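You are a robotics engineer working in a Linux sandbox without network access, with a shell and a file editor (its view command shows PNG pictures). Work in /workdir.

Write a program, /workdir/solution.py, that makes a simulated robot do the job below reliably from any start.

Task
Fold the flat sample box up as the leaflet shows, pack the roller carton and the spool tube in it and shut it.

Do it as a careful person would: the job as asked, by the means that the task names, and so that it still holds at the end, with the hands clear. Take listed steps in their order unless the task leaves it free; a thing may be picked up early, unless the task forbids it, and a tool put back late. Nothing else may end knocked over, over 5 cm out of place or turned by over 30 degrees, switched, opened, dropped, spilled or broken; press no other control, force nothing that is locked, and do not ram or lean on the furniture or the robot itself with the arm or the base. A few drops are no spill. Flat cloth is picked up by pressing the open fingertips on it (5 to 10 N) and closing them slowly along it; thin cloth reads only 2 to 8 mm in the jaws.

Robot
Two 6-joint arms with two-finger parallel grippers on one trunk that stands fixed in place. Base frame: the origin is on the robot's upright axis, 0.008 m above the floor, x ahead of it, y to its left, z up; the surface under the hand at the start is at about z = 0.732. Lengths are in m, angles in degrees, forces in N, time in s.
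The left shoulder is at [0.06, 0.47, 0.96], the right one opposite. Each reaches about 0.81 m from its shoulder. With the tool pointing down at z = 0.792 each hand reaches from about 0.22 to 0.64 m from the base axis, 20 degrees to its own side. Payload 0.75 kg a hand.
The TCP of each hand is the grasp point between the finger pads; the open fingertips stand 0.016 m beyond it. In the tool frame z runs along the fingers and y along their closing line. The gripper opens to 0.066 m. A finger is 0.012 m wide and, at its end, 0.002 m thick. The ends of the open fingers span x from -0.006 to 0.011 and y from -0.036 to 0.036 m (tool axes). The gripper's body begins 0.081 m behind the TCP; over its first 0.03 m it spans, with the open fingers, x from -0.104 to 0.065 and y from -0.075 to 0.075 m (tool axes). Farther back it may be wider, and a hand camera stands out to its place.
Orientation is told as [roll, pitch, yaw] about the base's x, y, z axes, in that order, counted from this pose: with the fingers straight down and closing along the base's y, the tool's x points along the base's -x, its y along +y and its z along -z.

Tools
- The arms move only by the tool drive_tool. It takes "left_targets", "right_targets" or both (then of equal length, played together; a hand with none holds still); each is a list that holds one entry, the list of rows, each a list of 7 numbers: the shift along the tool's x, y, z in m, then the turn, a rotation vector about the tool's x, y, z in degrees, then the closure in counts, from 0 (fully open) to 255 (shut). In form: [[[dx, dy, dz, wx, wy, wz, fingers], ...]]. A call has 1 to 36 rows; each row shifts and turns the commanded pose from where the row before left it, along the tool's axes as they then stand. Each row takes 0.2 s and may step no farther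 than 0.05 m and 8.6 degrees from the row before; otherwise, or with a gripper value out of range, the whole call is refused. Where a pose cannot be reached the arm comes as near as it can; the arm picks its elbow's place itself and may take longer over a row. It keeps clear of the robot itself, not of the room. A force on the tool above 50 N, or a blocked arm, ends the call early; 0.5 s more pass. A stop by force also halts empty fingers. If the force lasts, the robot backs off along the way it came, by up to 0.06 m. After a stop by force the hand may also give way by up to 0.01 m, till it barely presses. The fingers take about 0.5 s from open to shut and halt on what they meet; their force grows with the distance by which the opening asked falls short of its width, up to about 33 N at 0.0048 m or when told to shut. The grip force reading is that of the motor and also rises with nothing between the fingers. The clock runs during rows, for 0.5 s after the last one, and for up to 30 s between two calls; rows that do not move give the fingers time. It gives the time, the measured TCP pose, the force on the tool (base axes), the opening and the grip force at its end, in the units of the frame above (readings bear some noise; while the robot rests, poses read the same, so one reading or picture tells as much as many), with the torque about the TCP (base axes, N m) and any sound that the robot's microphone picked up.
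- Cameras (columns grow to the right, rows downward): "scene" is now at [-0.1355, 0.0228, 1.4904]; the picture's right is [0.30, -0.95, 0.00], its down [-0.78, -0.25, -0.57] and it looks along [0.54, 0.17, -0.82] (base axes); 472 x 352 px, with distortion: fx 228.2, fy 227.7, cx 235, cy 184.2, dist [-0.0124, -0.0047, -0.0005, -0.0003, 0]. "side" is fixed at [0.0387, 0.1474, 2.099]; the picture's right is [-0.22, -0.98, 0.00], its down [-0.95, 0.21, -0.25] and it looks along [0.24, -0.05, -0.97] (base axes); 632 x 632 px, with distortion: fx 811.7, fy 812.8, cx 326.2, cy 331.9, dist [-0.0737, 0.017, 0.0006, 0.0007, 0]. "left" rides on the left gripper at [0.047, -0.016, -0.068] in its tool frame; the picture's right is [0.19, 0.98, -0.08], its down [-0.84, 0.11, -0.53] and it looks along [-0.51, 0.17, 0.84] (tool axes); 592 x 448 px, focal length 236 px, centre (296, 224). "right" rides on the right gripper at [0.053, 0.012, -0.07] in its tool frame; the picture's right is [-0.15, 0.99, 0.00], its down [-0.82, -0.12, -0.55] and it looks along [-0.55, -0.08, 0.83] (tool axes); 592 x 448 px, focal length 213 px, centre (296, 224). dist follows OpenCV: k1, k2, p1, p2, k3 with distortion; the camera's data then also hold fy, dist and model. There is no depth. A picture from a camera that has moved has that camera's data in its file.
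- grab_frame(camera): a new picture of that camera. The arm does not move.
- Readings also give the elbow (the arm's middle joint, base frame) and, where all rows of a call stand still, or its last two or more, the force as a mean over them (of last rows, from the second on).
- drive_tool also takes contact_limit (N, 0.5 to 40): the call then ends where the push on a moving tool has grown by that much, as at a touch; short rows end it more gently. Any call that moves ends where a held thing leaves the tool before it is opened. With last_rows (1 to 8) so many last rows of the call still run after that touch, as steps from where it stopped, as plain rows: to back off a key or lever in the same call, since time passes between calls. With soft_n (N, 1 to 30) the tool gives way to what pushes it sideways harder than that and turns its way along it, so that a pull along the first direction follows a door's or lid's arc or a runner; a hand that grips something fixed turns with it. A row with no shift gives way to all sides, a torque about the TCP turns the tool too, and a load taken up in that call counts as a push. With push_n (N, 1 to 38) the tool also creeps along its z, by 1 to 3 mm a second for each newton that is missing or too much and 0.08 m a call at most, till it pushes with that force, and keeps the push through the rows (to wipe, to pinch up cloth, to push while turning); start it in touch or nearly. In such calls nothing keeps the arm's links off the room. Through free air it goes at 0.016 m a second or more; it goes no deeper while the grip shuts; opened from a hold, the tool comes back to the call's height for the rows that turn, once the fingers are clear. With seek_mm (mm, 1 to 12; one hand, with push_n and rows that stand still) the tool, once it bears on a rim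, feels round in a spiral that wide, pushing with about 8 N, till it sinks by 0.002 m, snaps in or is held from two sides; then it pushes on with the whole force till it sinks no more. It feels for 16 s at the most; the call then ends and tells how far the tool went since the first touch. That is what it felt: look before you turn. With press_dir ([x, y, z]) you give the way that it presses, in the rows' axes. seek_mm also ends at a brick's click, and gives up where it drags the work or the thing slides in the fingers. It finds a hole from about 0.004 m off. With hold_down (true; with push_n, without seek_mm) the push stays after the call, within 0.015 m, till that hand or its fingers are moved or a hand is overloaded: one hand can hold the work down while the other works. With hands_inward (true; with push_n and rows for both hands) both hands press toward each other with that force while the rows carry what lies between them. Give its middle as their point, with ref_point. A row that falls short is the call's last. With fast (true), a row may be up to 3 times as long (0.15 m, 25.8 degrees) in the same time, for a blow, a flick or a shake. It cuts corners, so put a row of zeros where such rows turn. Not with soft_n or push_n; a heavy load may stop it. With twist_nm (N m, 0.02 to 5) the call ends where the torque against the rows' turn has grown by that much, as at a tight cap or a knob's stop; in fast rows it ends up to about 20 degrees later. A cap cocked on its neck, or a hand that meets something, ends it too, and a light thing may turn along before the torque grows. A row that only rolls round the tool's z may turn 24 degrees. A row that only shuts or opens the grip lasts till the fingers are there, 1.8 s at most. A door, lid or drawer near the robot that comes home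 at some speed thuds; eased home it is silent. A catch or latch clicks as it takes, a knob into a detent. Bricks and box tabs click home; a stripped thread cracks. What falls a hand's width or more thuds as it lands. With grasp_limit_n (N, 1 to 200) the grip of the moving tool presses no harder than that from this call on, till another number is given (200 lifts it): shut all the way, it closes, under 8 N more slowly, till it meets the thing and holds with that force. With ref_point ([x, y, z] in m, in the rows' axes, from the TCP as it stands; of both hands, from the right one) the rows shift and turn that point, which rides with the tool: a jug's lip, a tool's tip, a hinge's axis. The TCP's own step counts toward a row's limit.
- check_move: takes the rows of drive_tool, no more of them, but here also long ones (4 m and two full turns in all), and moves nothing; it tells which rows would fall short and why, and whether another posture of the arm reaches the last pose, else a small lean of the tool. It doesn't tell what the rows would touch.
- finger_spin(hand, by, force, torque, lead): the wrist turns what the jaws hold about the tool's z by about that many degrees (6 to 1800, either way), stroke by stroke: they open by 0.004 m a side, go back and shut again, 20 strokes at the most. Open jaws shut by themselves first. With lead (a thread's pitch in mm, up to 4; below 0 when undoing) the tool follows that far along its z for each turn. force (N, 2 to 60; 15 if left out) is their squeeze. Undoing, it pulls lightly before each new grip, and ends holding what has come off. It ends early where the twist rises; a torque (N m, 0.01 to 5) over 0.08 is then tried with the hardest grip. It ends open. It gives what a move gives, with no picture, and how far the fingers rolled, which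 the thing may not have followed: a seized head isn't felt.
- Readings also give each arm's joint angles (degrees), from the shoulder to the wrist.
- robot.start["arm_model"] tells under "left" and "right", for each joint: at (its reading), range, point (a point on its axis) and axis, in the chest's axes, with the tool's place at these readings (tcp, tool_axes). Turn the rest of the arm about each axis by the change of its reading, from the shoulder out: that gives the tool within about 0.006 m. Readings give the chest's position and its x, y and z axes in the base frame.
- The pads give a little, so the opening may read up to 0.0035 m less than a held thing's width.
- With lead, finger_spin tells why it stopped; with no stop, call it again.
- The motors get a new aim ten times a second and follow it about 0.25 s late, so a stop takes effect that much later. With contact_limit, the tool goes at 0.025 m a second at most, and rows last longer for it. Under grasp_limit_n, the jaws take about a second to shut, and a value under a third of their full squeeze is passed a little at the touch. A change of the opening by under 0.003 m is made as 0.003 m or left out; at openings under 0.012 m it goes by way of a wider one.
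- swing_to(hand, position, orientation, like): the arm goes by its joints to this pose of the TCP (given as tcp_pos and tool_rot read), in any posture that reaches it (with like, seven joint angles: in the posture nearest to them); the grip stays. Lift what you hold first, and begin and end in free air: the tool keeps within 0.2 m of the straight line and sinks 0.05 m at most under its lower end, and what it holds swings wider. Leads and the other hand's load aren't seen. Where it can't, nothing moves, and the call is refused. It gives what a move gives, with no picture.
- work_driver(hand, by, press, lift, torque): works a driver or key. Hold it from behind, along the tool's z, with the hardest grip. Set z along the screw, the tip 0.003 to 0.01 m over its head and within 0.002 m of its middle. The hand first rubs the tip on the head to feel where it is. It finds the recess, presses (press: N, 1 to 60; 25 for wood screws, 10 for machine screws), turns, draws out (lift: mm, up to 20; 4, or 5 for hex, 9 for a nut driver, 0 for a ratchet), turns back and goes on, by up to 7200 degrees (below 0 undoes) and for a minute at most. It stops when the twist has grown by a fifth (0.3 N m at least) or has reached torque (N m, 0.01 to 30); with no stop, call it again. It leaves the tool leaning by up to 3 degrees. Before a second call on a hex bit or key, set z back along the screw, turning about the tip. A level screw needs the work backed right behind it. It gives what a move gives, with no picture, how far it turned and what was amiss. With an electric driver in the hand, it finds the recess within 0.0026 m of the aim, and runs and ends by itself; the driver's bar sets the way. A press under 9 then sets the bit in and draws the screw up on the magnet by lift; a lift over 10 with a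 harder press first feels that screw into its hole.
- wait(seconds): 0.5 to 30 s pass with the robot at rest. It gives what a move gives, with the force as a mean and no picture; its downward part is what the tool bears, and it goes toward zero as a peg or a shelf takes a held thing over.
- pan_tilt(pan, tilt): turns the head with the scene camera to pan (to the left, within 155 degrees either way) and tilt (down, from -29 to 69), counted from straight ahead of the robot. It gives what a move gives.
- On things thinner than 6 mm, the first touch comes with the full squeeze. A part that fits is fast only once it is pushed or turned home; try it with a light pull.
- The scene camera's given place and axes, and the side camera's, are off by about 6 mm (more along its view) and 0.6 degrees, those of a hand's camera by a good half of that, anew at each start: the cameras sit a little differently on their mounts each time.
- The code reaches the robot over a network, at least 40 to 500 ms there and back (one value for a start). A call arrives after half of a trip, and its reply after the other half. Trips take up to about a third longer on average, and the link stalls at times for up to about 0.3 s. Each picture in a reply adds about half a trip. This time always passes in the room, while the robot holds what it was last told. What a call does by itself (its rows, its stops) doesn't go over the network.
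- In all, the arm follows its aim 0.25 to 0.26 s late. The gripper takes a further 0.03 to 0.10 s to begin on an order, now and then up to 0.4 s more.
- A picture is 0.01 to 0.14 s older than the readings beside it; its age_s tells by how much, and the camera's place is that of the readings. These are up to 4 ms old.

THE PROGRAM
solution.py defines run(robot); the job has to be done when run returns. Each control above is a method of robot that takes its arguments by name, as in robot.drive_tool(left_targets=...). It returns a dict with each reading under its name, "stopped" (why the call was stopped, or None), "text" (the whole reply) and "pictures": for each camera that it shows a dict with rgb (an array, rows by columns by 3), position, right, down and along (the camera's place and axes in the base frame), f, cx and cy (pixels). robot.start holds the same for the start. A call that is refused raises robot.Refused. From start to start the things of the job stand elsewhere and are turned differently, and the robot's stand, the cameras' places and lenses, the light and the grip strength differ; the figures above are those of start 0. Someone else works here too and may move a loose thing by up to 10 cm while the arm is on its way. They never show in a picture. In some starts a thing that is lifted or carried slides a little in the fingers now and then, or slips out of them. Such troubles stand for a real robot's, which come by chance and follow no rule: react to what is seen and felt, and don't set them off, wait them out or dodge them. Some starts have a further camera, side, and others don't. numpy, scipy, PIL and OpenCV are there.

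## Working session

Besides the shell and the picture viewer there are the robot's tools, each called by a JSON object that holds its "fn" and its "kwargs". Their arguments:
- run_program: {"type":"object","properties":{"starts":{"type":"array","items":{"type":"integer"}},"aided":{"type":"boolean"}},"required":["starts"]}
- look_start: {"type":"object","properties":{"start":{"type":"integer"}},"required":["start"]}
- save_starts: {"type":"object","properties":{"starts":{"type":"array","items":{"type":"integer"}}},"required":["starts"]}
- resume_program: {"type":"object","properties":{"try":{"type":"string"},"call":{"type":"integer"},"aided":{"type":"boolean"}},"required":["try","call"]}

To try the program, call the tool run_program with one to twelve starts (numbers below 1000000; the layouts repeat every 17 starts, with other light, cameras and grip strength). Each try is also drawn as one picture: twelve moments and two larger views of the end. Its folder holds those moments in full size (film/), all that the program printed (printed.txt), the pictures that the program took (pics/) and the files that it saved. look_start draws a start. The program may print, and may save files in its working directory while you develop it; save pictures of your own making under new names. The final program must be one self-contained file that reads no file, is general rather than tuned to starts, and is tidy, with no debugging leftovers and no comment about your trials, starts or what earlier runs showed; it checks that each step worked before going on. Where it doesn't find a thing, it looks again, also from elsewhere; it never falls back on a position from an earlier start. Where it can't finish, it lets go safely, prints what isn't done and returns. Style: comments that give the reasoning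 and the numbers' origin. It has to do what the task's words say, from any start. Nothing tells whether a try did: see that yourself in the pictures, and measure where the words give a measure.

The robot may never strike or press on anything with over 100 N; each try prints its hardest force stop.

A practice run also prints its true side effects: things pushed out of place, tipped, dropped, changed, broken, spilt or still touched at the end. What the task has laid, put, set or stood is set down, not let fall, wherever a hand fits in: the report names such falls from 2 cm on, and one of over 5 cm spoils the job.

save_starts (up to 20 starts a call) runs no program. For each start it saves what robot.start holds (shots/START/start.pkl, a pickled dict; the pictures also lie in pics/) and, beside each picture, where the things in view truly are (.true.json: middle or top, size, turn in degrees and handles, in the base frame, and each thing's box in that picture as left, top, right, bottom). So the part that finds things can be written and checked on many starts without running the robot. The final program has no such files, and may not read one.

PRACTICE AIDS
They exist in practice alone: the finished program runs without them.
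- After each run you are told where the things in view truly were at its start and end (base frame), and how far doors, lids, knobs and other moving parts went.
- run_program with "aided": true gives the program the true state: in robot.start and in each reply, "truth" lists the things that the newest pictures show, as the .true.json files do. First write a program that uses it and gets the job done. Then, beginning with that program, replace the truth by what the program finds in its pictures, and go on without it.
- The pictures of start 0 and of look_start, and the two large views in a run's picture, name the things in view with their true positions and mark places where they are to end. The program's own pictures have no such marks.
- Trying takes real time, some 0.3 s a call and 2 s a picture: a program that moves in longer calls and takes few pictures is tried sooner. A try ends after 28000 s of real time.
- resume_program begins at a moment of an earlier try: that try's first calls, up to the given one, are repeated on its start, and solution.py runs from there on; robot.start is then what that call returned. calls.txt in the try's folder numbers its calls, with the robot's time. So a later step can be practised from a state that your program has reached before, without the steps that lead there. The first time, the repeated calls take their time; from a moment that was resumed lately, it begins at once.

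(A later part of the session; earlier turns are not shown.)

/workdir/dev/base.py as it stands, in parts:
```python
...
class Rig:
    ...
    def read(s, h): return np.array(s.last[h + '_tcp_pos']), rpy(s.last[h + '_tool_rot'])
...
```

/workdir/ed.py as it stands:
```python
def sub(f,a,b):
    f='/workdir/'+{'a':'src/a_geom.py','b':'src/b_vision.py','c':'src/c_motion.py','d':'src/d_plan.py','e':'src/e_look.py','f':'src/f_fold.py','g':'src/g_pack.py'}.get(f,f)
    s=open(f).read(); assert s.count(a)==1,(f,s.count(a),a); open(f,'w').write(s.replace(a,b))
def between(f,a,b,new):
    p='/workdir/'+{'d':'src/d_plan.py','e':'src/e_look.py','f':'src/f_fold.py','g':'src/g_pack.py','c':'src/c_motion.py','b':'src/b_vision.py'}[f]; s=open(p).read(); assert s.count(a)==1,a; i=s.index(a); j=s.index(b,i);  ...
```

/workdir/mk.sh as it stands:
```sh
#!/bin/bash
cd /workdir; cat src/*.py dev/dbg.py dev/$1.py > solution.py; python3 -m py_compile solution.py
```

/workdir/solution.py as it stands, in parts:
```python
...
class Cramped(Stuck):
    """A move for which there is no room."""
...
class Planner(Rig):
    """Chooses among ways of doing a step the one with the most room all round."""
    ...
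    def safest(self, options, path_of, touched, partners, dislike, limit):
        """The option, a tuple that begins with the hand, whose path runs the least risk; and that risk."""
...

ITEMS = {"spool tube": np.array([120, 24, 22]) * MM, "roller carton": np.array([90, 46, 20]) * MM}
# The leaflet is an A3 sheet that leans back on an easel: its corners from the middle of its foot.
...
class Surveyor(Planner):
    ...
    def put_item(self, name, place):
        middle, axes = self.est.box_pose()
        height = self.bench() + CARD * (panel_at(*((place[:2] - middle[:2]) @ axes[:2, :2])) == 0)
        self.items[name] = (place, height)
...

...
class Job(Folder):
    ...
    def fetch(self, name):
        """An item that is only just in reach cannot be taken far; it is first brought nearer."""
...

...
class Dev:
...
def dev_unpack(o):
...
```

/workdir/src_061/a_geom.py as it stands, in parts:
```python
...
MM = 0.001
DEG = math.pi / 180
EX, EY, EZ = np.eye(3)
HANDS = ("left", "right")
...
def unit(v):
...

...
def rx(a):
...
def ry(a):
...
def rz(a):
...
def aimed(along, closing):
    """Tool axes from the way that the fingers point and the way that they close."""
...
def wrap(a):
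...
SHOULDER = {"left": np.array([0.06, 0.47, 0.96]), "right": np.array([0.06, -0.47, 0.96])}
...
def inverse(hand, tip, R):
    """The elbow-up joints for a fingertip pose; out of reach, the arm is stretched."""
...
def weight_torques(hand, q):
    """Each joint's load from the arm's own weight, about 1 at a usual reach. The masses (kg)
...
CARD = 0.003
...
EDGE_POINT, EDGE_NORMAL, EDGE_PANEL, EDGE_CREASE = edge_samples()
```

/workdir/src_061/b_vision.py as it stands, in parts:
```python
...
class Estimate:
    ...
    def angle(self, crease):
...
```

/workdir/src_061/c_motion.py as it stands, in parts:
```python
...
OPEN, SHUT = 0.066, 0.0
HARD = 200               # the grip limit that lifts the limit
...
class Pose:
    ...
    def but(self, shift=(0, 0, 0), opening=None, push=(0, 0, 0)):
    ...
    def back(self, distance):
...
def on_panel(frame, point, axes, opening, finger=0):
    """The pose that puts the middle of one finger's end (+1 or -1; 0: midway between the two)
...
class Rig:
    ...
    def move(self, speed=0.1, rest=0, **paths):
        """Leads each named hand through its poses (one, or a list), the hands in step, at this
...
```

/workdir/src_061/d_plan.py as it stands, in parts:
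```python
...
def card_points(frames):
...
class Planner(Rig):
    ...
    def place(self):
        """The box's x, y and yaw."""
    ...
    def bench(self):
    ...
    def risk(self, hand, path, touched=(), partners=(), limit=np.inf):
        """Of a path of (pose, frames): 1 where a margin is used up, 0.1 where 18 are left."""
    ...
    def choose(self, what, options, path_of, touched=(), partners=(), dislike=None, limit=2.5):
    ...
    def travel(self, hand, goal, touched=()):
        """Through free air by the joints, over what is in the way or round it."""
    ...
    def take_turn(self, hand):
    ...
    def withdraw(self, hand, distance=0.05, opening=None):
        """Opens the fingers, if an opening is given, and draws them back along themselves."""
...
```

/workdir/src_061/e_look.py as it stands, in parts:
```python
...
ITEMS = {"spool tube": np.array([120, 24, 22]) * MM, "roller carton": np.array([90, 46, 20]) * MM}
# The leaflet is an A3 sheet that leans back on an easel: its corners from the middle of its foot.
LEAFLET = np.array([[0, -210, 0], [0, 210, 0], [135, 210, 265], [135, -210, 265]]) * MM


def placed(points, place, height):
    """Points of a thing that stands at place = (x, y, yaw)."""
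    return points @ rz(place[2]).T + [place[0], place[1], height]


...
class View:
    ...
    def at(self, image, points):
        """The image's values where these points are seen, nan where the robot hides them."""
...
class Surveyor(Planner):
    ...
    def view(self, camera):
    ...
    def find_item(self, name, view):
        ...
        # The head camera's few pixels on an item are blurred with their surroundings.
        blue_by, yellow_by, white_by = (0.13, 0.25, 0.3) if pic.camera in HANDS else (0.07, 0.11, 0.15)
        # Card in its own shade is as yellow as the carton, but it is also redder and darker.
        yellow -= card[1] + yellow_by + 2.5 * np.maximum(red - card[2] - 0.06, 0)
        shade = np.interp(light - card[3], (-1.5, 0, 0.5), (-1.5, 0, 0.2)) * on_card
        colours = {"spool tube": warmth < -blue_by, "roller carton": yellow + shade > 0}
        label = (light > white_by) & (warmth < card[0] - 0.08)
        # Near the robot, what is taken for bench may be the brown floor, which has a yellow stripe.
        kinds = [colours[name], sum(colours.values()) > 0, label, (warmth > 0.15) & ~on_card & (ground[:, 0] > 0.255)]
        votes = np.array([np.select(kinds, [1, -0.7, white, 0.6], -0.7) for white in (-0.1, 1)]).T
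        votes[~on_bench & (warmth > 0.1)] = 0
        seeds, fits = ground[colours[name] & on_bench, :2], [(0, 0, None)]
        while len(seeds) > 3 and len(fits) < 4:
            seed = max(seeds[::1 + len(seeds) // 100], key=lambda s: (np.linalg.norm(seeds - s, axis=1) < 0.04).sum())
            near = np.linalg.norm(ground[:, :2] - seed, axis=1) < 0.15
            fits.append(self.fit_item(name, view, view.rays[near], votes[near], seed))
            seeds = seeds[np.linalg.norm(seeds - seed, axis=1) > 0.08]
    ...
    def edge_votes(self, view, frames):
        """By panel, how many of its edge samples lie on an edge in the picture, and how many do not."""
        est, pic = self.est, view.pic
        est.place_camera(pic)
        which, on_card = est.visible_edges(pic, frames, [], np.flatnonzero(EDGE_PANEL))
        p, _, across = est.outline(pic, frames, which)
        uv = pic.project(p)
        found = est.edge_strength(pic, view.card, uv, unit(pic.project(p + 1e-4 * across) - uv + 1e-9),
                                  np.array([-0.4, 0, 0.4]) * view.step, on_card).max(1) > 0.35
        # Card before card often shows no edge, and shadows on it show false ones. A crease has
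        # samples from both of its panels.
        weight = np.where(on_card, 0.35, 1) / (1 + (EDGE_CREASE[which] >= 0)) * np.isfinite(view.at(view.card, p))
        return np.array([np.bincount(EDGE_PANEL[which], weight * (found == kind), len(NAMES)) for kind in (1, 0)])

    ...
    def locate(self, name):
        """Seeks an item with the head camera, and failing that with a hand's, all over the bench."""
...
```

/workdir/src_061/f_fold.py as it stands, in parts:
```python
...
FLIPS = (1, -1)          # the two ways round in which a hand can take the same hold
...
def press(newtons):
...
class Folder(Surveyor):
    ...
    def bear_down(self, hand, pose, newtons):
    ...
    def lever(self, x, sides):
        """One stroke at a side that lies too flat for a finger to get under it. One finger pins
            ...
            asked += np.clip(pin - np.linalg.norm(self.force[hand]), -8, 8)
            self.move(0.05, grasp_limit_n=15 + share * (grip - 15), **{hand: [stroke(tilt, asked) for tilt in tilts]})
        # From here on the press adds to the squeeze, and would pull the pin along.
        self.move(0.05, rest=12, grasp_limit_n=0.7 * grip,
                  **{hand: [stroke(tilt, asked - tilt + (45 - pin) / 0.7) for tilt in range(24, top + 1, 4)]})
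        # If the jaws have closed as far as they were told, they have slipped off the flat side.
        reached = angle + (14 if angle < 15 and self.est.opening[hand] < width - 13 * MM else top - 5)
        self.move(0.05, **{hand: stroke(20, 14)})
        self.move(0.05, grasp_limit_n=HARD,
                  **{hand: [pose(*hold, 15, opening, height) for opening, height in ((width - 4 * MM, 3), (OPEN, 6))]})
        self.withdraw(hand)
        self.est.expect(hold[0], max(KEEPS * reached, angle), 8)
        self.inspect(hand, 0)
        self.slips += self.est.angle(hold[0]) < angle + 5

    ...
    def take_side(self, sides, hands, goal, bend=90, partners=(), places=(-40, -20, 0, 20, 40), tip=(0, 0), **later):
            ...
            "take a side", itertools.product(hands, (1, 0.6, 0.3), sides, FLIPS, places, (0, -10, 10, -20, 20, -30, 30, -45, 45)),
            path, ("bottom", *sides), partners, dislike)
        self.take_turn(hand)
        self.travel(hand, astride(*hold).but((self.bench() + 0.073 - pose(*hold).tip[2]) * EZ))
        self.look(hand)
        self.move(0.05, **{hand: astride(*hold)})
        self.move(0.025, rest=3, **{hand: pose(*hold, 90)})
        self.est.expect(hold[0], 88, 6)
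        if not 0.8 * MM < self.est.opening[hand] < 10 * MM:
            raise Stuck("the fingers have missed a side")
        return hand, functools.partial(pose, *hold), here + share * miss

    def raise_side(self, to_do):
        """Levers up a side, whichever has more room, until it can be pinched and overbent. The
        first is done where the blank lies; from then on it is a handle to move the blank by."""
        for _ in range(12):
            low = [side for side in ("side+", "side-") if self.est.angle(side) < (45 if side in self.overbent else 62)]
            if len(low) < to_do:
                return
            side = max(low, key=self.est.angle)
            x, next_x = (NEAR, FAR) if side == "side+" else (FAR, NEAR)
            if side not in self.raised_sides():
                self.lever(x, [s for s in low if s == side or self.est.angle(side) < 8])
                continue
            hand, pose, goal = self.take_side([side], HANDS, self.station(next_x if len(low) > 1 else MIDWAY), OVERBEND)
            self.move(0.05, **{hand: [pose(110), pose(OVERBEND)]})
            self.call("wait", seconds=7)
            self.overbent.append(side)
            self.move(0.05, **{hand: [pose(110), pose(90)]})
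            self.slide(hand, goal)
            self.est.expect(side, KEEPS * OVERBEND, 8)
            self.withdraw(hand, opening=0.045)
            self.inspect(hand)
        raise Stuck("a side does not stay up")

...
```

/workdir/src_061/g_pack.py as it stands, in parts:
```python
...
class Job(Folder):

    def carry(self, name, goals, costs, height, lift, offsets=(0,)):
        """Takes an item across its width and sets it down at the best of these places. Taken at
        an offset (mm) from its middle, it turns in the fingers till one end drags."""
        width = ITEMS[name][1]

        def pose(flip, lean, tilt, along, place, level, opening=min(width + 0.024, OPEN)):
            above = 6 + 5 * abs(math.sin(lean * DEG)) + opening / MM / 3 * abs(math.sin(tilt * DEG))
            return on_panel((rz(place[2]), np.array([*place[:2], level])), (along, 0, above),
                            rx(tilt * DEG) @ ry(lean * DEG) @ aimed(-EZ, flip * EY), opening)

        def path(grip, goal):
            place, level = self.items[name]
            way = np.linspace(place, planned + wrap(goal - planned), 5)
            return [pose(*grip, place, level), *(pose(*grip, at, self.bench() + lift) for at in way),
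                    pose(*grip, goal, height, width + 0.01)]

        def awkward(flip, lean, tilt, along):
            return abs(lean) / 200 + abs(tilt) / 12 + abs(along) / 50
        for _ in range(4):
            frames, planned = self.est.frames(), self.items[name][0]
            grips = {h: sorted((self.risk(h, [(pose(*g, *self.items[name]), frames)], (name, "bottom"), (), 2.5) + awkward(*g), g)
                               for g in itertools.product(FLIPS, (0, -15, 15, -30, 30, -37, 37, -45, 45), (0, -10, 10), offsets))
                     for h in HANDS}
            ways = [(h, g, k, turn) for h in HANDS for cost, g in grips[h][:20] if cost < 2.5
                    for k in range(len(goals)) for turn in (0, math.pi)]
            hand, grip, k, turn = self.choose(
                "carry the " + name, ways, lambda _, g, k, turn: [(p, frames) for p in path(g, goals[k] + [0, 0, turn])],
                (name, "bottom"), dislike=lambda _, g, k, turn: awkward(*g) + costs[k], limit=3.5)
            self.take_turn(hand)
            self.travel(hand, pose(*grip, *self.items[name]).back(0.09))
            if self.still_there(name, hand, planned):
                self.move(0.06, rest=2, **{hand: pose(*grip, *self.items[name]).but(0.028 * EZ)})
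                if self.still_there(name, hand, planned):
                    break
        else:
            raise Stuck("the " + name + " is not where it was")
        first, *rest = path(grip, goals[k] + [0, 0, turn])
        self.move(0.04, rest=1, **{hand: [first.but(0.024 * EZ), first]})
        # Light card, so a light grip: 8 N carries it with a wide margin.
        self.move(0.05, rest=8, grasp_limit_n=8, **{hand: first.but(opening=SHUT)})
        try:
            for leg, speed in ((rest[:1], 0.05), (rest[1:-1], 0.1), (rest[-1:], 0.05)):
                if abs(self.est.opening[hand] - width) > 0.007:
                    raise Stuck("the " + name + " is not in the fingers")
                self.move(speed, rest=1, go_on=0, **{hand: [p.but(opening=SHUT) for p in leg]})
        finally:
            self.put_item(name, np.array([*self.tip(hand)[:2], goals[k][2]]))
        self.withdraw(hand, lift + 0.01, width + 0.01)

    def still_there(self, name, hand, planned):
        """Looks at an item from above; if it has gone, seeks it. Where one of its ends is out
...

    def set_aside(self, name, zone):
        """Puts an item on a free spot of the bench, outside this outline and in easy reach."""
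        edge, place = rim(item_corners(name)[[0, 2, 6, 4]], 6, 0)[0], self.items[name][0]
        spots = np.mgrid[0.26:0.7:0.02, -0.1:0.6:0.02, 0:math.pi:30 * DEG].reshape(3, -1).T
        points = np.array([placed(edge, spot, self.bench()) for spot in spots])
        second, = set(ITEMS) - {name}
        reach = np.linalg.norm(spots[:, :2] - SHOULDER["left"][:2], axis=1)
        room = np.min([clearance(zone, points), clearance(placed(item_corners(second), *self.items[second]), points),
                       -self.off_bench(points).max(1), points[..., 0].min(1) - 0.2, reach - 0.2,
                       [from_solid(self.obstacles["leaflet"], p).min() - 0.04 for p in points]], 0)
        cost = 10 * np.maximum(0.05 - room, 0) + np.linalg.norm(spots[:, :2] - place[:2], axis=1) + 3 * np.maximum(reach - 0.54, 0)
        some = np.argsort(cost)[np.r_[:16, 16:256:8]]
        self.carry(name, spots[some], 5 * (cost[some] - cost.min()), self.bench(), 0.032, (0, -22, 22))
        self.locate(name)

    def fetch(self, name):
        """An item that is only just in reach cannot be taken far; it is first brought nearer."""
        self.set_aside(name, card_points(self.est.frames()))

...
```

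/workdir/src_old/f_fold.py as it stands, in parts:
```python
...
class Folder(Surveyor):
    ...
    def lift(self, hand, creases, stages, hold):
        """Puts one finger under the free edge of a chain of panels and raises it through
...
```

```bash
cd /workdir && cat ed.py | head -30; cat > e1.py <<'EOF'
from ed import *
sub('f', '''        self.move(0.05, grasp_limit_n=HARD,
                  **{hand: [pose(*hold, 15, opening, height) for opening, height in ((width - 4 * MM, 3), (OPEN, 6))]})
''', '''        # The jaws are quicker than the arm, and would drag the blank if the pin were still on it.
        self.move(0.05, grasp_limit_n=HARD, **{hand: [pose(*hold, 15, width - 4 * MM, 4)] * 3 + [pose(*hold, 15, OPEN, 6)]})
''')
sub('f', 'self.est.opening[hand] < 10 * MM:', 'self.est.opening[hand] < 13 * MM:')
sub('f', '''            side = max(low, key=self.est.angle)
''', '''            side = max(low, key=lambda side: (side not in self.overbent, self.est.angle(side)))
''')
sub('f', '''self.lever(x, [s for s in low if s == side or self.est.angle(side) < 8])''',
         '''self.lever(x, low if max(map(self.est.angle, low)) < 8 else [side])''')
sub('e', '''        # Card before card often shows no edge, and shadows on it show false ones. A crease has
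        # samples from both of its panels.
        weight = np.where(on_card, 0.35, 1) / (1 + (EDGE_CREASE[which] >= 0)) * np.isfinite(view.at(view.card, p))
''', '''        # Card before card, or in the deck's shadow, often shows no edge, and shadows show false
        # ones. A crease has samples from both of its panels.
        weight = np.where(on_card | (p[:, 0] < SHADOW), 0.35, 1) / (1 + (EDGE_CREASE[which] >= 0))
        weight *= np.isfinite(view.at(view.card, p))
''')
sub('e', '(ground[:, 0] > 0.255)', '(ground[:, 0] > SHADOW)')
sub('e', '''LEAFLET = np.array(''', '''LEAFLET = np.array(''')
sub('e', '''

def placed(points, place, height):''', '''SHADOW = 0.255           # how far ahead the deck's shadow reaches


def placed(points, place, height):''')
between('g', '    def carry(self', '            self.take_turn(hand)\n', '''    def carry(self, name, goals, costs, height, lift, holds=((0, 0),)):
        """Takes an item across its width and sets it down at the best of these places. A hold
        may lie so many mm off its middle, so that one end drags, and so many degrees askew, so
        that the closing jaws turn it: both give some more reach."""
        width = ITEMS[name][1]

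        def pose(flip, lean, tilt, along, skew, place, level, opening=None):
            opening = opening or min(width + (24 + abs(skew)) * MM, OPEN)
            above = 6 + 5 * abs(math.sin(lean * DEG)) + opening / MM / 3 * abs(math.sin(tilt * DEG))
            return on_panel((rz(place[2]), np.array([*place[:2], level])), (along, 0, above),
                            rz(skew * DEG) @ rx(tilt * DEG) @ ry(lean * DEG) @ aimed(-EZ, flip * EY), opening)

        def path(hand, grip, goal):
            """At full stretch the shoulder's motor cannot lift. Drawing the item in along the
            bench first takes 0.023 off its load with each cm."""
            first = pose(*grip, *self.items[name])
            load = abs(weight_torques(hand, inverse(hand, first.tip, first.axes))[1])
            drawn = planned + unit((SHOULDER[hand] - first.tip) * [1, 1, 0]) * max(load - 1.67, 0) / 2.3
            way = np.linspace(drawn, drawn + wrap(goal - drawn), 5)
            return [first, pose(*grip, drawn, self.bench() + 2 * CARD), *(pose(*grip, at, self.bench() + lift) for at in way),
                    pose(*grip, goal, height, width + 0.01)]

        def awkward(flip, lean, tilt, along, skew):
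            return abs(lean) / 200 + abs(tilt) / 12 + abs(along) / 50 + abs(skew) / 40
        for _ in range(4):
            frames, planned = self.est.frames(), self.items[name][0]
            grips = [(*g, *hold) for hold in holds for g in itertools.product(FLIPS, (0, -15, 15, -30, 30, -37, 37, -45, 45), (0, -10, 10))]
            grips = {h: sorted((self.risk(h, [(pose(*g, *self.items[name]), frames)], (name, "bottom"), (), 3) + awkward(*g), g)
                               for g in grips) for h in HANDS}
            ways = [(h, g, k, turn) for h in HANDS for cost, g in grips[h][:20] if cost < 3.5
                    for k in range(len(goals)) for turn in (0, math.pi)]
            hand, grip, k, turn = self.choose(
                "carry the " + name, ways, lambda h, g, k, turn: [(p, frames) for p in path(h, g, goals[k] + [0, 0, turn])],
                (name, "bottom"), dislike=lambda _, g, k, turn: awkward(*g) + costs[k], limit=3.5 + (len(holds) > 3))
''')
sub('g', '''first, *rest = path(grip, goals[k] + [0, 0, turn])''', '''planned = self.items[name][0]
        first, *rest = path(hand, grip, goals[k] + [0, 0, turn])''')
sub('g', '((rest[:1], 0.05), (rest[1:-1], 0.1), (rest[-1:], 0.05))', '((rest[:2], 0.05), (rest[2:-1], 0.1), (rest[-1:], 0.05))')
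sub('g', 'def set_aside(self, name, zone):', 'def set_aside(self, name, zone, holds=()):')
sub('g', 'self.bench(), 0.032, (0, -22, 22))', 'self.bench(), 0.032, [(0, 0), (-22, 0), (22, 0), *holds])')
sub('g', '''self.set_aside(name, card_points(self.est.frames()))''', '''self.set_aside(name, card_points(self.est.frames()), itertools.product((-32, 32), (0, -20, 20)))''')
EOF
python3 e1.py; sed -n 22,72p src/g_pack.py
```

```text
def sub(f,a,b):
    f='/workdir/'+{'a':'src/a_geom.py','b':'src/b_vision.py','c':'src/c_motion.py','d':'src/d_plan.py','e':'src/e_look.py','f':'src/f_fold.py','g':'src/g_pack.py'}.get(f,f)
    s=open(f).read(); assert s.count(a)==1,(f,s.count(a),a); open(f,'w').write(s.replace(a,b))
def between(f,a,b,new):
    p='/workdir/'+{'d':'src/d_plan.py','e':'src/e_look.py','f':'src/f_fold.py','g':'src/g_pack.py','c':'src/c_motion.py','b':'src/b_vision.py'}[f]; s=open(p).read(); assert s.count(a)==1,a; i=s.index(a); j=s.index(b,i); open(p,'w').write(s[:i]+new+s[j:])

class Job(Folder):

    def carry(self, name, goals, costs, height, lift, holds=((0, 0),)):
        """Takes an item across its width and sets it down at the best of these places. A hold
        may lie so many mm off its middle, so that one end drags, and so many degrees askew, so
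        that the closing jaws turn it: both give some more reach."""
        width = ITEMS[name][1]

        def pose(flip, lean, tilt, along, skew, place, level, opening=None):
            opening = opening or min(width + (24 + abs(skew)) * MM, OPEN)
            above = 6 + 5 * abs(math.sin(lean * DEG)) + opening / MM / 3 * abs(math.sin(tilt * DEG))
            return on_panel((rz(place[2]), np.array([*place[:2], level])), (along, 0, above),
                            rz(skew * DEG) @ rx(tilt * DEG) @ ry(lean * DEG) @ aimed(-EZ, flip * EY), opening)

        def path(hand, grip, goal):
            """At full stretch the shoulder's motor cannot lift. Drawing the item in along the
            bench first takes 0.023 off its load with each cm."""
            first = pose(*grip, *self.items[name])
            load = abs(weight_torques(hand, inverse(hand, first.tip, first.axes))[1])
            drawn = planned + unit((SHOULDER[hand] - first.tip) * [1, 1, 0]) * max(load - 1.67, 0) / 2.3
            way = np.linspace(drawn, drawn + wrap(goal - drawn), 5)
            return [first, pose(*grip, drawn, self.bench() + 2 * CARD), *(pose(*grip, at, self.bench() + lift) for at in way),
                    pose(*grip, goal, height, width + 0.01)]

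        def awkward(flip, lean, tilt, along, skew):
            return abs(lean) / 200 + abs(tilt) / 12 + abs(along) / 50 + abs(skew) / 40
        for _ in range(4):
            frames, planned = self.est.frames(), self.items[name][0]
            grips = [(*g, *hold) for hold in holds for g in itertools.product(FLIPS, (0, -15, 15, -30, 30, -37, 37, -45, 45), (0, -10, 10))]
            grips = {h: sorted((self.risk(h, [(pose(*g, *self.items[name]), frames)], (name, "bottom"), (), 3) + awkward(*g), g)
                               for g in grips) for h in HANDS}
            ways = [(h, g, k, turn) for h in HANDS for cost, g in grips[h][:20] if cost < 3.5
                    for k in range(len(goals)) for turn in (0, math.pi)]
            hand, grip, k, turn = self.choose(
                "carry the " + name, ways, lambda h, g, k, turn: [(p, frames) for p in path(h, g, goals[k] + [0, 0, turn])],
                (name, "bottom"), dislike=lambda _, g, k, turn: awkward(*g) + costs[k], limit=3.5 + (len(holds) > 3))
            self.take_turn(hand)
            self.travel(hand, pose(*grip, *self.items[name]).back(0.09))
            if self.still_there(name, hand, planned):
                self.move(0.06, rest=2, **{hand: pose(*grip, *self.items[name]).but(0.028 * EZ)})
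                if self.still_there(name, hand, planned):
                    break
        else:
            raise Stuck("the " + name + " is not where it was")
        planned = self.items[name][0]
        first, *rest = path(hand, grip, goals[k] + [0, 0, turn])
        self.move(0.04, rest=1, **{hand: [first.but(0.024 * EZ), first]})
        # Light card, so a light grip: 8 N carries it with a wide margin.
        self.move(0.05, rest=8, grasp_limit_n=8, **{hand: first.but(opening=SHUT)})
        try:
```

```bash
cd /workdir && cat > e1.py <<'EOF'
from ed import *
sub('g', '''        planned = self.items[name][0]
        first, *rest''', '''        first, *rest''')
sub('g', '''            drawn = planned + unit((SHOULDER[hand] - first.tip) * [1, 1, 0]) * max(load - 1.67, 0) / 2.3
            way = np.linspace(drawn, drawn + wrap(goal - drawn), 5)
''', '''            drawn = self.items[name][0] + unit((SHOULDER[hand] - first.tip) * [1, 1, 0]) * max(load - 1.67, 0) / 2.3
            way = np.linspace(drawn, planned + wrap(goal - planned), 5)
''')
EOF
python3 e1.py; cat > dev/e1.py <<'EOF'
Dev.allowed = 2
_steps = Job.steps
def steps(self):
    s = _steps(self); s[2] = ('fetch', lambda: self.fetch('roller carton')); return s[:3]
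Job.steps = steps
EOF
./mk.sh e1; cat > t40.py <<'EOF'
import pickle, numpy as np, time
exec(open('/workdir/solution.py').read())
say = lambda *a: None
job = dev_unpack(pickle.load(open('/workdir/ck/061_start62_41.pkl','rb'))[3])
class Done(Exception): pass
def tt(hand): raise Done()
job.take_turn = tt
last = []
def ch(self, what, options, path_of, touched=(), partner=(), dislike=None, limit=2.5):
    b, c = self.safest(options, path_of, touched, partner, dislike, limit); last[:] = [b, c]
    if b is None: raise Cramped()
    return b
Planner.choose = ch
for x in (0.62, 0.64, 0.66):
  for y in (0,):
    out = []
    for yaw in range(0, 180, 30):
        job.put_item('roller carton', np.array([x, y, yaw*DEG])); t0 = time.time()
        try: job.fetch('roller carton')
        except Done: out.append('%s%s %.1f' % (last[0][0][0], last[0][1], last[1]))
        except Cramped: out.append('--')
    print(x, y, out, '%.0fs' % (time.time()-t0))
EOF
python3 t40.py
```

```text
0.62 0 ['r(1, -45, 0, -32, 20) 1.9', 'r(-1, -37, 0, -22, 0) 1.2', 'r(-1, -37, 0, -32, 0) 1.5', 'l(-1, 45, -10, 32, 20) 2.9', 'l(-1, 45, 0, 32, 0) 1.3', 'l(-1, 37, 0, 32, 0) 1.3'] 2s
0.64 0 ['r(1, -45, 0, -32, 20) 2.5', 'r(-1, -37, 0, -32, 0) 1.7', 'r(1, -37, 0, -32, -20) 2.9', '--', 'l(-1, 45, 0, 32, 0) 1.9', 'l(-1, 45, 0, 32, 0) 1.6'] 2s
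0.66 0 ['--', 'r(1, -45, 0, -32, 0) 2.8', '--', '--', 'l(1, 45, 0, 32, 20) 3.1', 'l(1, 45, 0, 32, 0) 2.3'] 2s
```

{"fn": "resume_program", "kwargs": {"try": "061_start62", "call": 41, "aided": true}}

```text
start 62: the program ran to its end; ended at 116 s after 12 calls; force stops 0; side effects: none; picture: runs/062_start62/film.png
truly, at the start (base frame, m): flat sample box middle [0.424, -0.186, 0.741], turned 178.0 degrees; roller carton middle [0.559, 0.043, 0.75], turned -113.0 degrees; flat sample box inside top [0.424, -0.188, 0.743], turned 178.0 degrees; spool tube middle [0.341, 0.075, 0.751], turned -58.0 degrees; flat sample box right side middle [0.314, -0.182, 0.741], turned to 0.0 degrees (shut 90.0, open 0.0); flat sample box back wall middle [0.421, -0.285, 0.741], turned to -0.0 degrees (shut 90.0, open 0.0); flat sample box right back ear middle [0.31, -0.28, 0.741], turned to 0.0 degrees (shut 90.0, open 0.0); flat sample box front wall middle [0.428, -0.088, 0.741], turned to -0.0 degrees (shut 90.0, open 0.0); flat sample box right front ear middle [0.318, -0.082, 0.741], turned to -0.0 degrees (shut 90.0, open 0.0); flat sample box wall top middle [0.429, -0.061, 0.741], turned to -0.0 degrees (shut 90.0, open 0.0); flat sample box left side middle [0.535, -0.191, 0.741], turned to 0.0 degrees (shut 90.0, open 0.0); flat sample box inner wall middle [0.43, -0.034, 0.741], turned to 0.0 degrees (shut 90.0, open 0.0); flat sample box left back ear middle [0.531, -0.288, 0.741], turned to 0.0 degrees (shut 90.0, open 0.0); flat sample box lid middle [0.417, -0.377, 0.741], turned to 0.0 degrees (shut 90.0, open 0.0); flat sample box right lid wing middle [0.317, -0.377, 0.741], turned to 0.0 degrees (shut 90.0, open 0.0); flat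 sample box left front ear middle [0.539, -0.091, 0.741], turned to -0.0 degrees (shut 90.0, open 0.0)
truly, at the end (base frame, m): flat sample box middle [0.424, -0.186, 0.741], turned 178.0 degrees; roller carton middle [0.638, -0.01, 0.75], turned -113.0 degrees; flat sample box inside top [0.424, -0.188, 0.743], turned 178.0 degrees; spool tube middle [0.555, 0.24, 0.751], turned 91.0 degrees; flat sample box back wall middle [0.421, -0.285, 0.741], turned to -0.0 degrees (shut 90.0, open 0.0); flat sample box right back ear middle [0.31, -0.28, 0.741], turned to 0.0 degrees (shut 90.0, open 0.0); flat sample box left back ear middle [0.531, -0.288, 0.741], turned to 0.0 degrees (shut 90.0, open 0.0); flat sample box lid middle [0.417, -0.377, 0.741], turned to 0.0 degrees (shut 90.0, open 0.0); flat sample box right side middle [0.314, -0.182, 0.741], turned to 0.0 degrees (shut 90.0, open 0.0); flat sample box left side middle [0.535, -0.191, 0.741], turned to 0.0 degrees (shut 90.0, open 0.0); flat sample box right lid wing middle [0.317, -0.377, 0.741], turned to 0.0 degrees (shut 90.0, open 0.0); flat sample box left lid wing middle [0.517, -0.384, 0.741], turned to 0.0 degrees (shut 90.0, open 0.0); flat sample box front wall middle [0.428, -0.088, 0.741], turned to -0.0 degrees (shut 90.0, open 0.0); leaflet middle [0.676, -0.291, 0.873], turned -101.0 degrees; flat sample box wall top middle [0.429, -0.061, 0.741], turned to -0.0 degrees (shut 90.0, open 0.0); flat sample box right front ear middle [0.318, -0.082, 0.741], turned to -0.0 degrees (shut 90.0, open 0.0)
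truly, parts that move: flat sample box right side turns from 90 (shut) to 0 (open) degrees: 0 at the start, 0 to 0 on the way, 0 at the end; flat sample box back wall turns from 90 (shut) to 0 (open) degrees: -0 at the start, -0 to -0 on the way, -0 at the end; flat sample box right back ear turns from 90 (shut) to 0 (open) degrees: 0 at the start, 0 to 0 on the way, 0 at the end; flat sample box front wall turns from 90 (shut) to 0 (open) degrees: -0 at the start, -0 to -0 on the way, -0 at the end; flat sample box right front ear turns from 90 (shut) to 0 (open) degrees: -0 at the start, -0 to -0 on the way, -0 at the end; flat sample box wall top turns from 90 (shut) to 0 (open) degrees: -0 at the start, -0 to -0 on the way, -0 at the end; flat sample box left side turns from 90 (shut) to 0 (open) degrees: 0 at the start, 0 to 0 on the way, 0 at the end; flat sample box inner wall turns from 90 (shut) to 0 (open) degrees: 0 at the start, 0 to 0 on the way, 0 at the end
EXC
```

```bash
cd /workdir && ls runs | tail -1; grep -v "^   fit" runs/$(ls runs | tail -1)/out.txt | cut -c1-200
```

```text
062_start62
restored 41 2 0.0003
STEP 2 fetch
MISHAP 41 there is no room to carry the roller carton @ fetch>set_aside>carry>choose
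42 dr t98 R b[-3.4 -76.6 280.4] e[-0.4 0.4 -1.4] F[0.5 -0.3 -1.2] w66.0 box [424 -186 741] -2 t0  
43 sw t99 R b[-5.3 -77.9 293.9] e[-2.3 -0.8 12.2] F[-1.7 -1.0 -2.5] w66.0   
44 sw t101 R b[-219.9 -124.5 238.6] e[-216.9 -47.5 -63.2] F[1.3 1.8 0.9] w66.0   
45 dr t104 R b[-6.8 -67.6 214.1] e[-0.4 0.4 0.7] F[-2.8 -2.2 -0.6] w66.0   
MISHAP 47 there is no room to carry the roller carton @ fetch>set_aside>carry>choose
48 dr t109 R b[-6.7 -78.9 281.3] e[-0.7 -0.1 -1.2] F[-0.4 0.5 -2.2] w66.0   
49 sw t110 R b[-8.1 -79.8 295.9] e[-2.0 -1.1 13.5] F[-2.8 -1.6 -1.6] w66.0   
50 sw t112 R b[-219.8 -124.4 238.4] e[-213.7 -45.7 -64.1] F[2.5 2.3 1.5] w66.0   
51 dr t115 R b[-7.2 -68.2 213.8] e[-0.8 -0.2 0.4] F[-2.4 -1.8 -0.4] w66.0   
MISHAP 53 there is no room to carry the roller carton @ fetch>set_aside>carry>choose
EXC ^^^^^^^^^
SystemError: mishap
```

```bash
cd /workdir && cat > e1.py <<'EOF'
from ed import *
between('g', '    def carry(self', '            self.take_turn(hand)\n', '''    def carry(self, name, goals, costs, height, lift, offsets=(0,)):
        """Takes an item across its width and sets it down at the best of these places. Taken at
        an offset (mm) from its middle, it turns in the fingers till one end drags."""
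        width = ITEMS[name][1]

        def pose(flip, lean, tilt, along, place, level, opening=min(width + 0.024, OPEN)):
            above = 6 + 5 * abs(math.sin(lean * DEG)) + opening / MM / 3 * abs(math.sin(tilt * DEG))
            return on_panel((rz(place[2]), np.array([*place[:2], level])), (along, 0, above),
                            rx(tilt * DEG) @ ry(lean * DEG) @ aimed(-EZ, flip * EY), opening)

        def path(hand, grip, goal):
            """At full stretch the shoulder's motor cannot lift. Drawing the item in along the
            bench first takes 0.023 off its load with each cm."""
            place, level = self.items[name]
            first = pose(*grip, place, level)
            load = abs(weight_torques(hand, inverse(hand, first.tip, first.axes))[1])
            drawn = place + unit((SHOULDER[hand] - first.tip) * [1, 1, 0]) * max(load - 1.67, 0) / 2.3
            way = np.linspace(drawn, planned + wrap(goal - planned), 5)
            return [first, pose(*grip, drawn, level + 3 * MM), *(pose(*grip, at, self.bench() + lift) for at in way),
                    pose(*grip, goal, height, width + 0.01)]

        def awkward(flip, lean, tilt, along):
            return abs(lean) / 200 + abs(tilt) / 12 + abs(along) / 50
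        for _ in range(4):
            frames, planned = self.est.frames(), self.items[name][0]
            grips = {h: sorted((self.risk(h, [(pose(*g, *self.items[name]), frames)], (name, "bottom"), (), 2.5) + awkward(*g), g)
                               for g in itertools.product(FLIPS, (0, -15, 15, -30, 30, -37, 37, -45, 45), (0, -10, 10), offsets))
                     for h in HANDS}
            ways = [(h, g, k, turn) for h in HANDS for cost, g in grips[h][:20] if cost < 2.5
                    for k in range(len(goals)) for turn in (0, math.pi)]
            hand, grip, k, turn = self.choose(
                "carry the " + name, ways, lambda h, g, k, turn: [(p, frames) for p in path(h, g, goals[k] + [0, 0, turn])],
                (name, "bottom"), dislike=lambda _, g, k, turn: awkward(*g) + costs[k], limit=3.5)
''')
sub('g', 'def set_aside(self, name, zone, holds=()):', 'def set_aside(self, name, zone):')
sub('g', 'self.bench(), 0.032, [(0, 0), (-22, 0), (22, 0), *holds])', 'self.bench(), 0.032, (0, -22, 22))')
sub('g', '''        self.set_aside(name, card_points(self.est.frames()), itertools.product((-32, 32), (0, -20, 20)))
''', '''        try:
            self.set_aside(name, card_points(self.est.frames()))
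        except Cramped:
            self.drag(name)

    def drag(self, name):
        """Beyond the reach of a grip, an item is drawn nearer with the fingertips on its top."""
        def pose(hand, flip, lean, x, y, drawn=0):
            point = placed(ITEMS[name] * [x, y, 1], *self.items[name])
            outward = rz(math.atan2(*(point - SHOULDER[hand])[1::-1]))
            return on_panel((outward, point), (-drawn, 0, 3), ry(-lean * DEG) @ aimed(-EZ, flip * EY), 0.014)
        hand, *way = self.choose("reach the " + name, itertools.product(HANDS, FLIPS, (30, 38, 45), (-0.36, 0.36), (0,)),
                                 lambda *way: [(pose(*way, drawn), self.est.frames()) for drawn in (0, 70)], (name,))
        self.take_turn(hand)
        self.travel(hand, pose(hand, *way).back(0.07).but(opening=OPEN))
        if self.still_there(name, hand, self.items[name][0]):
            self.move(0.05, **{hand: [pose(hand, *way).but(0.01 * EZ)] + [pose(hand, *way, mm).but(push=press(5)) for mm in (0, 70)]})
            self.withdraw(hand)
            self.locate(name)
''')
sub('g', '''def pose(hand, flip, lean, x, y, drawn=0):
            point = placed(ITEMS[name] * [x, y, 1], *self.items[name])''', '''def pose(hand, flip, lean, end, drawn=0):
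            point = placed(ITEMS[name] * [0.38 * end, 0, 1], *self.items[name])''')
sub('g', '(-0.36, 0.36), (0,))', '(1, -1))')
EOF
python3 e1.py; ./mk.sh e1; sed -i 's/(0.62, 0.64, 0.66)/(0.62, 0.64, 0.66, 0.68)/' t40.py; python3 t40.py
```

```text
0.62 0 ['l1 0.6', 'r(-1, -37, 0, -22) 1.2', 'r(1, -45, 0, -22) 1.6', 'l1 0.7', 'l(-1, 45, 0, 22) 1.3', 'l(-1, 45, 0, 22) 1.3'] 1s
0.64 0 ['r1 1.0', 'r(1, -45, 0, -22) 2.0', 'r1 0.9', 'l1 1.5', 'l(-1, 45, -10, 22) 2.6', 'l(1, 45, 0, 22) 1.8'] 1s
0.66 0 ['l1 1.8', 'r1 1.8', 'r1 2.3', '--', 'l1 1.6', 'l1 1.5'] 0s
0.68 0 ['--', '--', '--', '--', '--', '--'] 0s
```

{"fn": "resume_program", "kwargs": {"try": "061_start62", "call": 41, "aided": true}}

```text
start 62: the program ran to its end; ended at 169 s after 9 calls; force stops 0; side effects: none; picture: runs/063_start62/film.png
truly, at the start (base frame, m): flat sample box middle [0.424, -0.186, 0.741], turned 178.0 degrees; roller carton middle [0.559, 0.043, 0.75], turned -113.0 degrees; flat sample box inside top [0.424, -0.188, 0.743], turned 178.0 degrees; spool tube middle [0.341, 0.075, 0.751], turned -58.0 degrees; flat sample box right side middle [0.314, -0.182, 0.741], turned to 0.0 degrees (shut 90.0, open 0.0); flat sample box back wall middle [0.421, -0.285, 0.741], turned to -0.0 degrees (shut 90.0, open 0.0); flat sample box right back ear middle [0.31, -0.28, 0.741], turned to 0.0 degrees (shut 90.0, open 0.0); flat sample box front wall middle [0.428, -0.088, 0.741], turned to -0.0 degrees (shut 90.0, open 0.0); flat sample box right front ear middle [0.318, -0.082, 0.741], turned to -0.0 degrees (shut 90.0, open 0.0); flat sample box wall top middle [0.429, -0.061, 0.741], turned to -0.0 degrees (shut 90.0, open 0.0); flat sample box left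 side middle [0.535, -0.191, 0.741], turned to 0.0 degrees (shut 90.0, open 0.0); flat sample box inner wall middle [0.43, -0.034, 0.741], turned to 0.0 degrees (shut 90.0, open 0.0); flat sample box left back ear middle [0.531, -0.288, 0.741], turned to 0.0 degrees (shut 90.0, open 0.0); flat sample box lid middle [0.417, -0.377, 0.741], turned to 0.0 degrees (shut 90.0, open 0.0); flat sample box right lid wing middle [0.317, -0.377, 0.741], turned to 0.0 degrees (shut 90.0, open 0.0); flat sample box left front ear middle [0.539, -0.091, 0.741], turned to -0.0 degrees (shut 90.0, open 0.0)
truly, at the end (base frame, m): flat sample box middle [0.424, -0.186, 0.741], turned 178.0 degrees; roller carton middle [0.638, -0.01, 0.75], turned -113.0 degrees; flat sample box inside top [0.424, -0.188, 0.743], turned 178.0 degrees; spool tube middle [0.555, 0.24, 0.751], turned 91.0 degrees; flat sample box right back ear middle [0.31, -0.28, 0.741], turned to 0.0 degrees (shut 90.0, open 0.0); flat sample box right lid wing middle [0.317, -0.377, 0.741], turned to 0.0 degrees (shut 90.0, open 0.0); flat sample box right side middle [0.314, -0.182, 0.741], turned to 0.0 degrees (shut 90.0, open 0.0); flat sample box back wall middle [0.421, -0.285, 0.741], turned to -0.0 degrees (shut 90.0, open 0.0); flat sample box lid middle [0.417, -0.377, 0.741], turned to 0.0 degrees (shut 90.0, open 0.0); flat sample box right front ear middle [0.318, -0.082, 0.741], turned to -0.0 degrees (shut 90.0, open 0.0); flat sample box lid flap middle [0.414, -0.466, 0.741], turned to 0.0 degrees (shut 90.0, open 0.0); flat sample box front wall middle [0.428, -0.088, 0.741], turned to -0.0 degrees (shut 90.0, open 0.0); flat sample box left lid wing middle [0.517, -0.384, 0.741], turned to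 0.0 degrees (shut 90.0, open 0.0); flat sample box left back ear middle [0.531, -0.288, 0.741], turned to 0.0 degrees (shut 90.0, open 0.0); flat sample box wall top middle [0.429, -0.061, 0.741], turned to -0.0 degrees (shut 90.0, open 0.0); flat sample box left side middle [0.535, -0.191, 0.741], turned to 0.0 degrees (shut 90.0, open 0.0)
truly, parts that move: flat sample box right side turns from 90 (shut) to 0 (open) degrees: 0 at the start, 0 to 0 on the way, 0 at the end; flat sample box back wall turns from 90 (shut) to 0 (open) degrees: -0 at the start, -0 to -0 on the way, -0 at the end; flat sample box right back ear turns from 90 (shut) to 0 (open) degrees: 0 at the start, 0 to 0 on the way, 0 at the end; flat sample box front wall turns from 90 (shut) to 0 (open) degrees: -0 at the start, -0 to -0 on the way, -0 at the end; flat sample box right front ear turns from 90 (shut) to 0 (open) degrees: -0 at the start, -0 to -0 on the way, -0 at the end; flat sample box wall top turns from 90 (shut) to 0 (open) degrees: -0 at the start, -0 to -0 on the way, -0 at the end; flat sample box left side turns from 90 (shut) to 0 (open) degrees: 0 at the start, 0 to 0 on the way, 0 at the end; flat sample box inner wall turns from 90 (shut) to 0 (open) degrees: 0 at the start, 0 to 0 on the way, 0 at the end
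DONE
```

```bash
cd /workdir && ls runs | tail -1; grep -v "^   fit" runs/$(ls runs | tail -1)/out.txt | cut -c1-200
```

```text
063_start62
restored 41 2 0.0003
STEP 2 fetch
  plan reach the roller carton right 1 45 -1 | reach=7 wrist=-4 leaflet=15 0s
42 dr t99 R b[171.1 141.4 73.5] e[0.5 0.8 0.9] F[-3.6 -3.1 1.0] w66.0 box [424 -186 741] -2 t0  
  item 43 rolle right 1.00 [-3.8 -1.3] -1
44 wa t101   
CHECKPOINT 3 063_start62 44 t101
45 dr t104 R b[132.8 109.9 121.7] e[0.1 1.2 -0.4] F[2.9 3.5 -1.4] w66.0   
46 sw t105 R b[126.1 104.8 129.3] e[-6.6 -3.9 7.2] F[0.1 0.5 -2.7] w66.0   
47 sw t107 R b[-219.0 -123.7 238.3] e[-351.8 -232.4 79.8] F[1.7 1.5 0.7] w66.0   
48 wa t138   
49 wa t169   
DONE 0 back=-0 lid=0 flap=0 wing+=0 wing-=0 top=-0 inner=0
```

```bash
cd /workdir && cat > e1.py <<'EOF'
from ed import *
sub('g', 'ry(-lean * DEG) @ aimed(-EZ, flip * EY), 0.014)', 'ry((drawn / 3 - lean) * DEG) @ aimed(-EZ, flip * EY), 0.014)')
sub('g', '(30, 38, 45), (1, -1))', '(30, 40, 50), (1, -1))')
sub('dev/e1.py', "lambda: self.fetch('roller carton')", "lambda: [self.fetch('roller carton') for _ in range(3)]")
EOF
python3 e1.py; ./mk.sh e1; python3 t40.py
```

```text
0.62 0 ['l1 0.3', 'r(-1, -37, 0, -22) 1.2', 'r(1, -45, 0, -22) 1.6', 'l1 0.3', 'l(-1, 45, 0, 22) 1.3', 'l(-1, 45, 0, 22) 1.3'] 1s
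0.64 0 ['r1 0.5', 'r(1, -45, 0, -22) 2.0', 'r1 0.4', 'l1 0.7', 'l(-1, 45, -10, 22) 2.6', 'l(1, 45, 0, 22) 1.8'] 1s
0.66 0 ['l1 0.8', 'r1 0.9', 'r1 1.2', 'l1 1.0', 'l1 0.7', 'l1 0.7'] 0s
0.68 0 ['r1 1.5', 'r1 1.2', 'r1 2.0', '--', 'l1 1.4', 'l1 1.2'] 0s
```

{"fn": "resume_program", "kwargs": {"try": "061_start62", "call": 41, "aided": true}}

```text
start 62: the program ran to its end; ended at 132 s after 14 calls; force stops 0; side effects: none; picture: runs/064_start62/film.png
truly, at the start (base frame, m): flat sample box middle [0.424, -0.186, 0.741], turned 178.0 degrees; roller carton middle [0.559, 0.043, 0.75], turned -113.0 degrees; flat sample box inside top [0.424, -0.188, 0.743], turned 178.0 degrees; spool tube middle [0.341, 0.075, 0.751], turned -58.0 degrees; flat sample box right side middle [0.314, -0.182, 0.741], turned to 0.0 degrees (shut 90.0, open 0.0); flat sample box back wall middle [0.421, -0.285, 0.741], turned to -0.0 degrees (shut 90.0, open 0.0); flat sample box right back ear middle [0.31, -0.28, 0.741], turned to 0.0 degrees (shut 90.0, open 0.0); flat sample box front wall middle [0.428, -0.088, 0.741], turned to -0.0 degrees (shut 90.0, open 0.0); flat sample box right front ear middle [0.318, -0.082, 0.741], turned to -0.0 degrees (shut 90.0, open 0.0); flat sample box wall top middle [0.429, -0.061, 0.741], turned to -0.0 degrees (shut 90.0, open 0.0); flat sample box left side middle [0.535, -0.191, 0.741], turned to 0.0 degrees (shut 90.0, open 0.0); flat sample box inner wall middle [0.43, -0.034, 0.741], turned to 0.0 degrees (shut 90.0, open 0.0); flat sample box left back ear middle [0.531, -0.288, 0.741], turned to 0.0 degrees (shut 90.0, open 0.0); flat sample box lid middle [0.417, -0.377, 0.741], turned to 0.0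 degrees (shut 90.0, open 0.0); flat sample box right lid wing middle [0.317, -0.377, 0.741], turned to 0.0 degrees (shut 90.0, open 0.0); flat sample box left front ear middle [0.539, -0.091, 0.741], turned to -0.0 degrees (shut 90.0, open 0.0)
truly, at the end (base frame, m): flat sample box middle [0.424, -0.186, 0.741], turned 178.0 degrees; roller carton middle [0.604, -0.021, 0.75], turned -100.0 degrees; flat sample box inside top [0.424, -0.188, 0.743], turned 178.0 degrees; spool tube middle [0.555, 0.24, 0.751], turned 91.0 degrees; flat sample box right back ear middle [0.31, -0.28, 0.741], turned to 0.0 degrees (shut 90.0, open 0.0); flat sample box right lid wing middle [0.317, -0.377, 0.741], turned to 0.0 degrees (shut 90.0, open 0.0); flat sample box right side middle [0.314, -0.182, 0.741], turned to 0.0 degrees (shut 90.0, open 0.0); flat sample box back wall middle [0.421, -0.285, 0.741], turned to -0.0 degrees (shut 90.0, open 0.0); flat sample box lid middle [0.417, -0.377, 0.741], turned to 0.0 degrees (shut 90.0, open 0.0); flat sample box right front ear middle [0.318, -0.082, 0.741], turned to -0.0 degrees (shut 90.0, open 0.0); flat sample box lid flap middle [0.414, -0.466, 0.741], turned to 0.0 degrees (shut 90.0, open 0.0); flat sample box front wall middle [0.428, -0.088, 0.741], turned to -0.0 degrees (shut 90.0, open 0.0); flat sample box left lid wing middle [0.517, -0.384, 0.741], turned to 0.0 degrees (shut 90.0, open 0.0); flat sample box left back ear middle [0.531, -0.288, 0.741], turned to 0.0 degrees (shut 90.0, open 0.0); flat sample box wall top middle [0.429, -0.061, 0.741], turned to -0.0 degrees (shut 90.0, open 0.0); flat sample box left side middle [0.535, -0.191, 0.741], turned to 0.0 degrees (shut 90.0, open 0.0)
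truly, parts that move: flat sample box right side turns from 90 (shut) to 0 (open) degrees: 0 at the start, 0 to 0 on the way, 0 at the end; flat sample box back wall turns from 90 (shut) to 0 (open) degrees: -0 at the start, -0 to -0 on the way, -0 at the end; flat sample box right back ear turns from 90 (shut) to 0 (open) degrees: 0 at the start, 0 to 0 on the way, 0 at the end; flat sample box front wall turns from 90 (shut) to 0 (open) degrees: -0 at the start, -0 to -0 on the way, -0 at the end; flat sample box right front ear turns from 90 (shut) to 0 (open) degrees: -0 at the start, -0 to -0 on the way, -0 at the end; flat sample box wall top turns from 90 (shut) to 0 (open) degrees: -0 at the start, -0 to -0 on the way, -0 at the end; flat sample box left side turns from 90 (shut) to 0 (open) degrees: 0 at the start, 0 to 0 on the way, 0 at the end; flat sample box inner wall turns from 90 (shut) to 0 (open) degrees: 0 at the start, 0 to 0 on the way, 0 at the end
FAILED 2
```

```bash
cd /workdir && ls runs | tail -1; grep -v "^   fit" runs/$(ls runs | tail -1)/out.txt | cut -c1-200
```

```text
064_start62
restored 41 2 0.0003
STEP 2 fetch
  plan reach the roller carton right 1 50 -1 | reach=11 wrist=3 leaflet=15 0s
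  plan move the right hand right 0 0 | wrist=-5 0s
42 dr t99 R b[168.1 138.2 69.0] e[0.9 0.4 0.7] F[-3.1 -3.7 2.2] w66.0 box [424 -186 741] -2 t0  
  item 43 rolle right 1.01 [-4.1 -2.4] -0
  plan reach the roller carton right 1 40 -1 | wrist=15 0s
  plan move the right hand right 0 0 | wrist=3 0s
44 dr t102 R b[155.4 125.0 77.3] e[-0.1 0.8 -0.0] F[0.2 0.1 -2.0] w66.0   
  item 45 rolle right 1.01 [-3.2 -0.8] -0
46 dr t107 R b[136.0 108.8 18.7] e[-1.6 -1.3 -3.8] F[-4.7 -2.5 0.4] w14.0   
47 dr t110 R b[126.2 100.0 68.9] e[-0.4 -0.9 -1.5] F[5.9 4.8 -2.0] w14.0   
48 dr t114 R b[-219.6 -125.3 240.1] e[0.3 -0.9 -0.8] F[1.1 1.5 0.4] w65.5   
  item 49 rolle scene 1.06 [4.6 4.8] 13
  plan reach the roller carton right 1 40 -1 | wrist=14 0s
50 dr t119 R b[153.9 119.1 78.2] e[0.9 -0.5 0.9] F[-3.2 -2.3 1.3] w65.5   
  item 51 rolle right 1.01 [-2.5 -0.8] 0
52 dr t124 R b[117.8 95.7 17.3] e[-2.5 -2.8 -5.2] F[-1.5 -1.2 -0.9] w13.8   
53 dr t127 R b[109.9 88.7 69.0] e[0.6 -0.5 -1.4] F[5.2 5.0 -0.3] w13.8   
54 dr t131 R b[-220.1 -124.7 238.5] e[-0.2 -0.3 -2.4] F[1.6 1.6 0.7] w66.0   
  item 55 rolle scene 1.09 [3.1 -2.2] 10
FAILED [None, None, None]
```

```bash
cd /workdir && cat > e1.py <<'EOF'
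from ed import *
sub('g', '[0.38 * end, 0, 1]', '[0.32 * end, 0, 1]')
sub('g', '''            self.move(0.05, **{hand: [pose(hand, *way).but(0.01 * EZ)] + [pose(hand, *way, mm).but(push=press(5)) for mm in (0, 70)]})
''', '''            self.bear_down(hand, pose(hand, *way), 8)
            self.move(0.04, **{hand: pose(hand, *way, 70).but(push=press(8))})
''')
sub('dev/e1.py', "lambda: [self.fetch('roller carton') for _ in range(3)]", "lambda: [self.fetch('roller carton') for _ in range(3)] and None")
EOF
python3 e1.py; ./mk.sh e1
```

```text
(no output)
```

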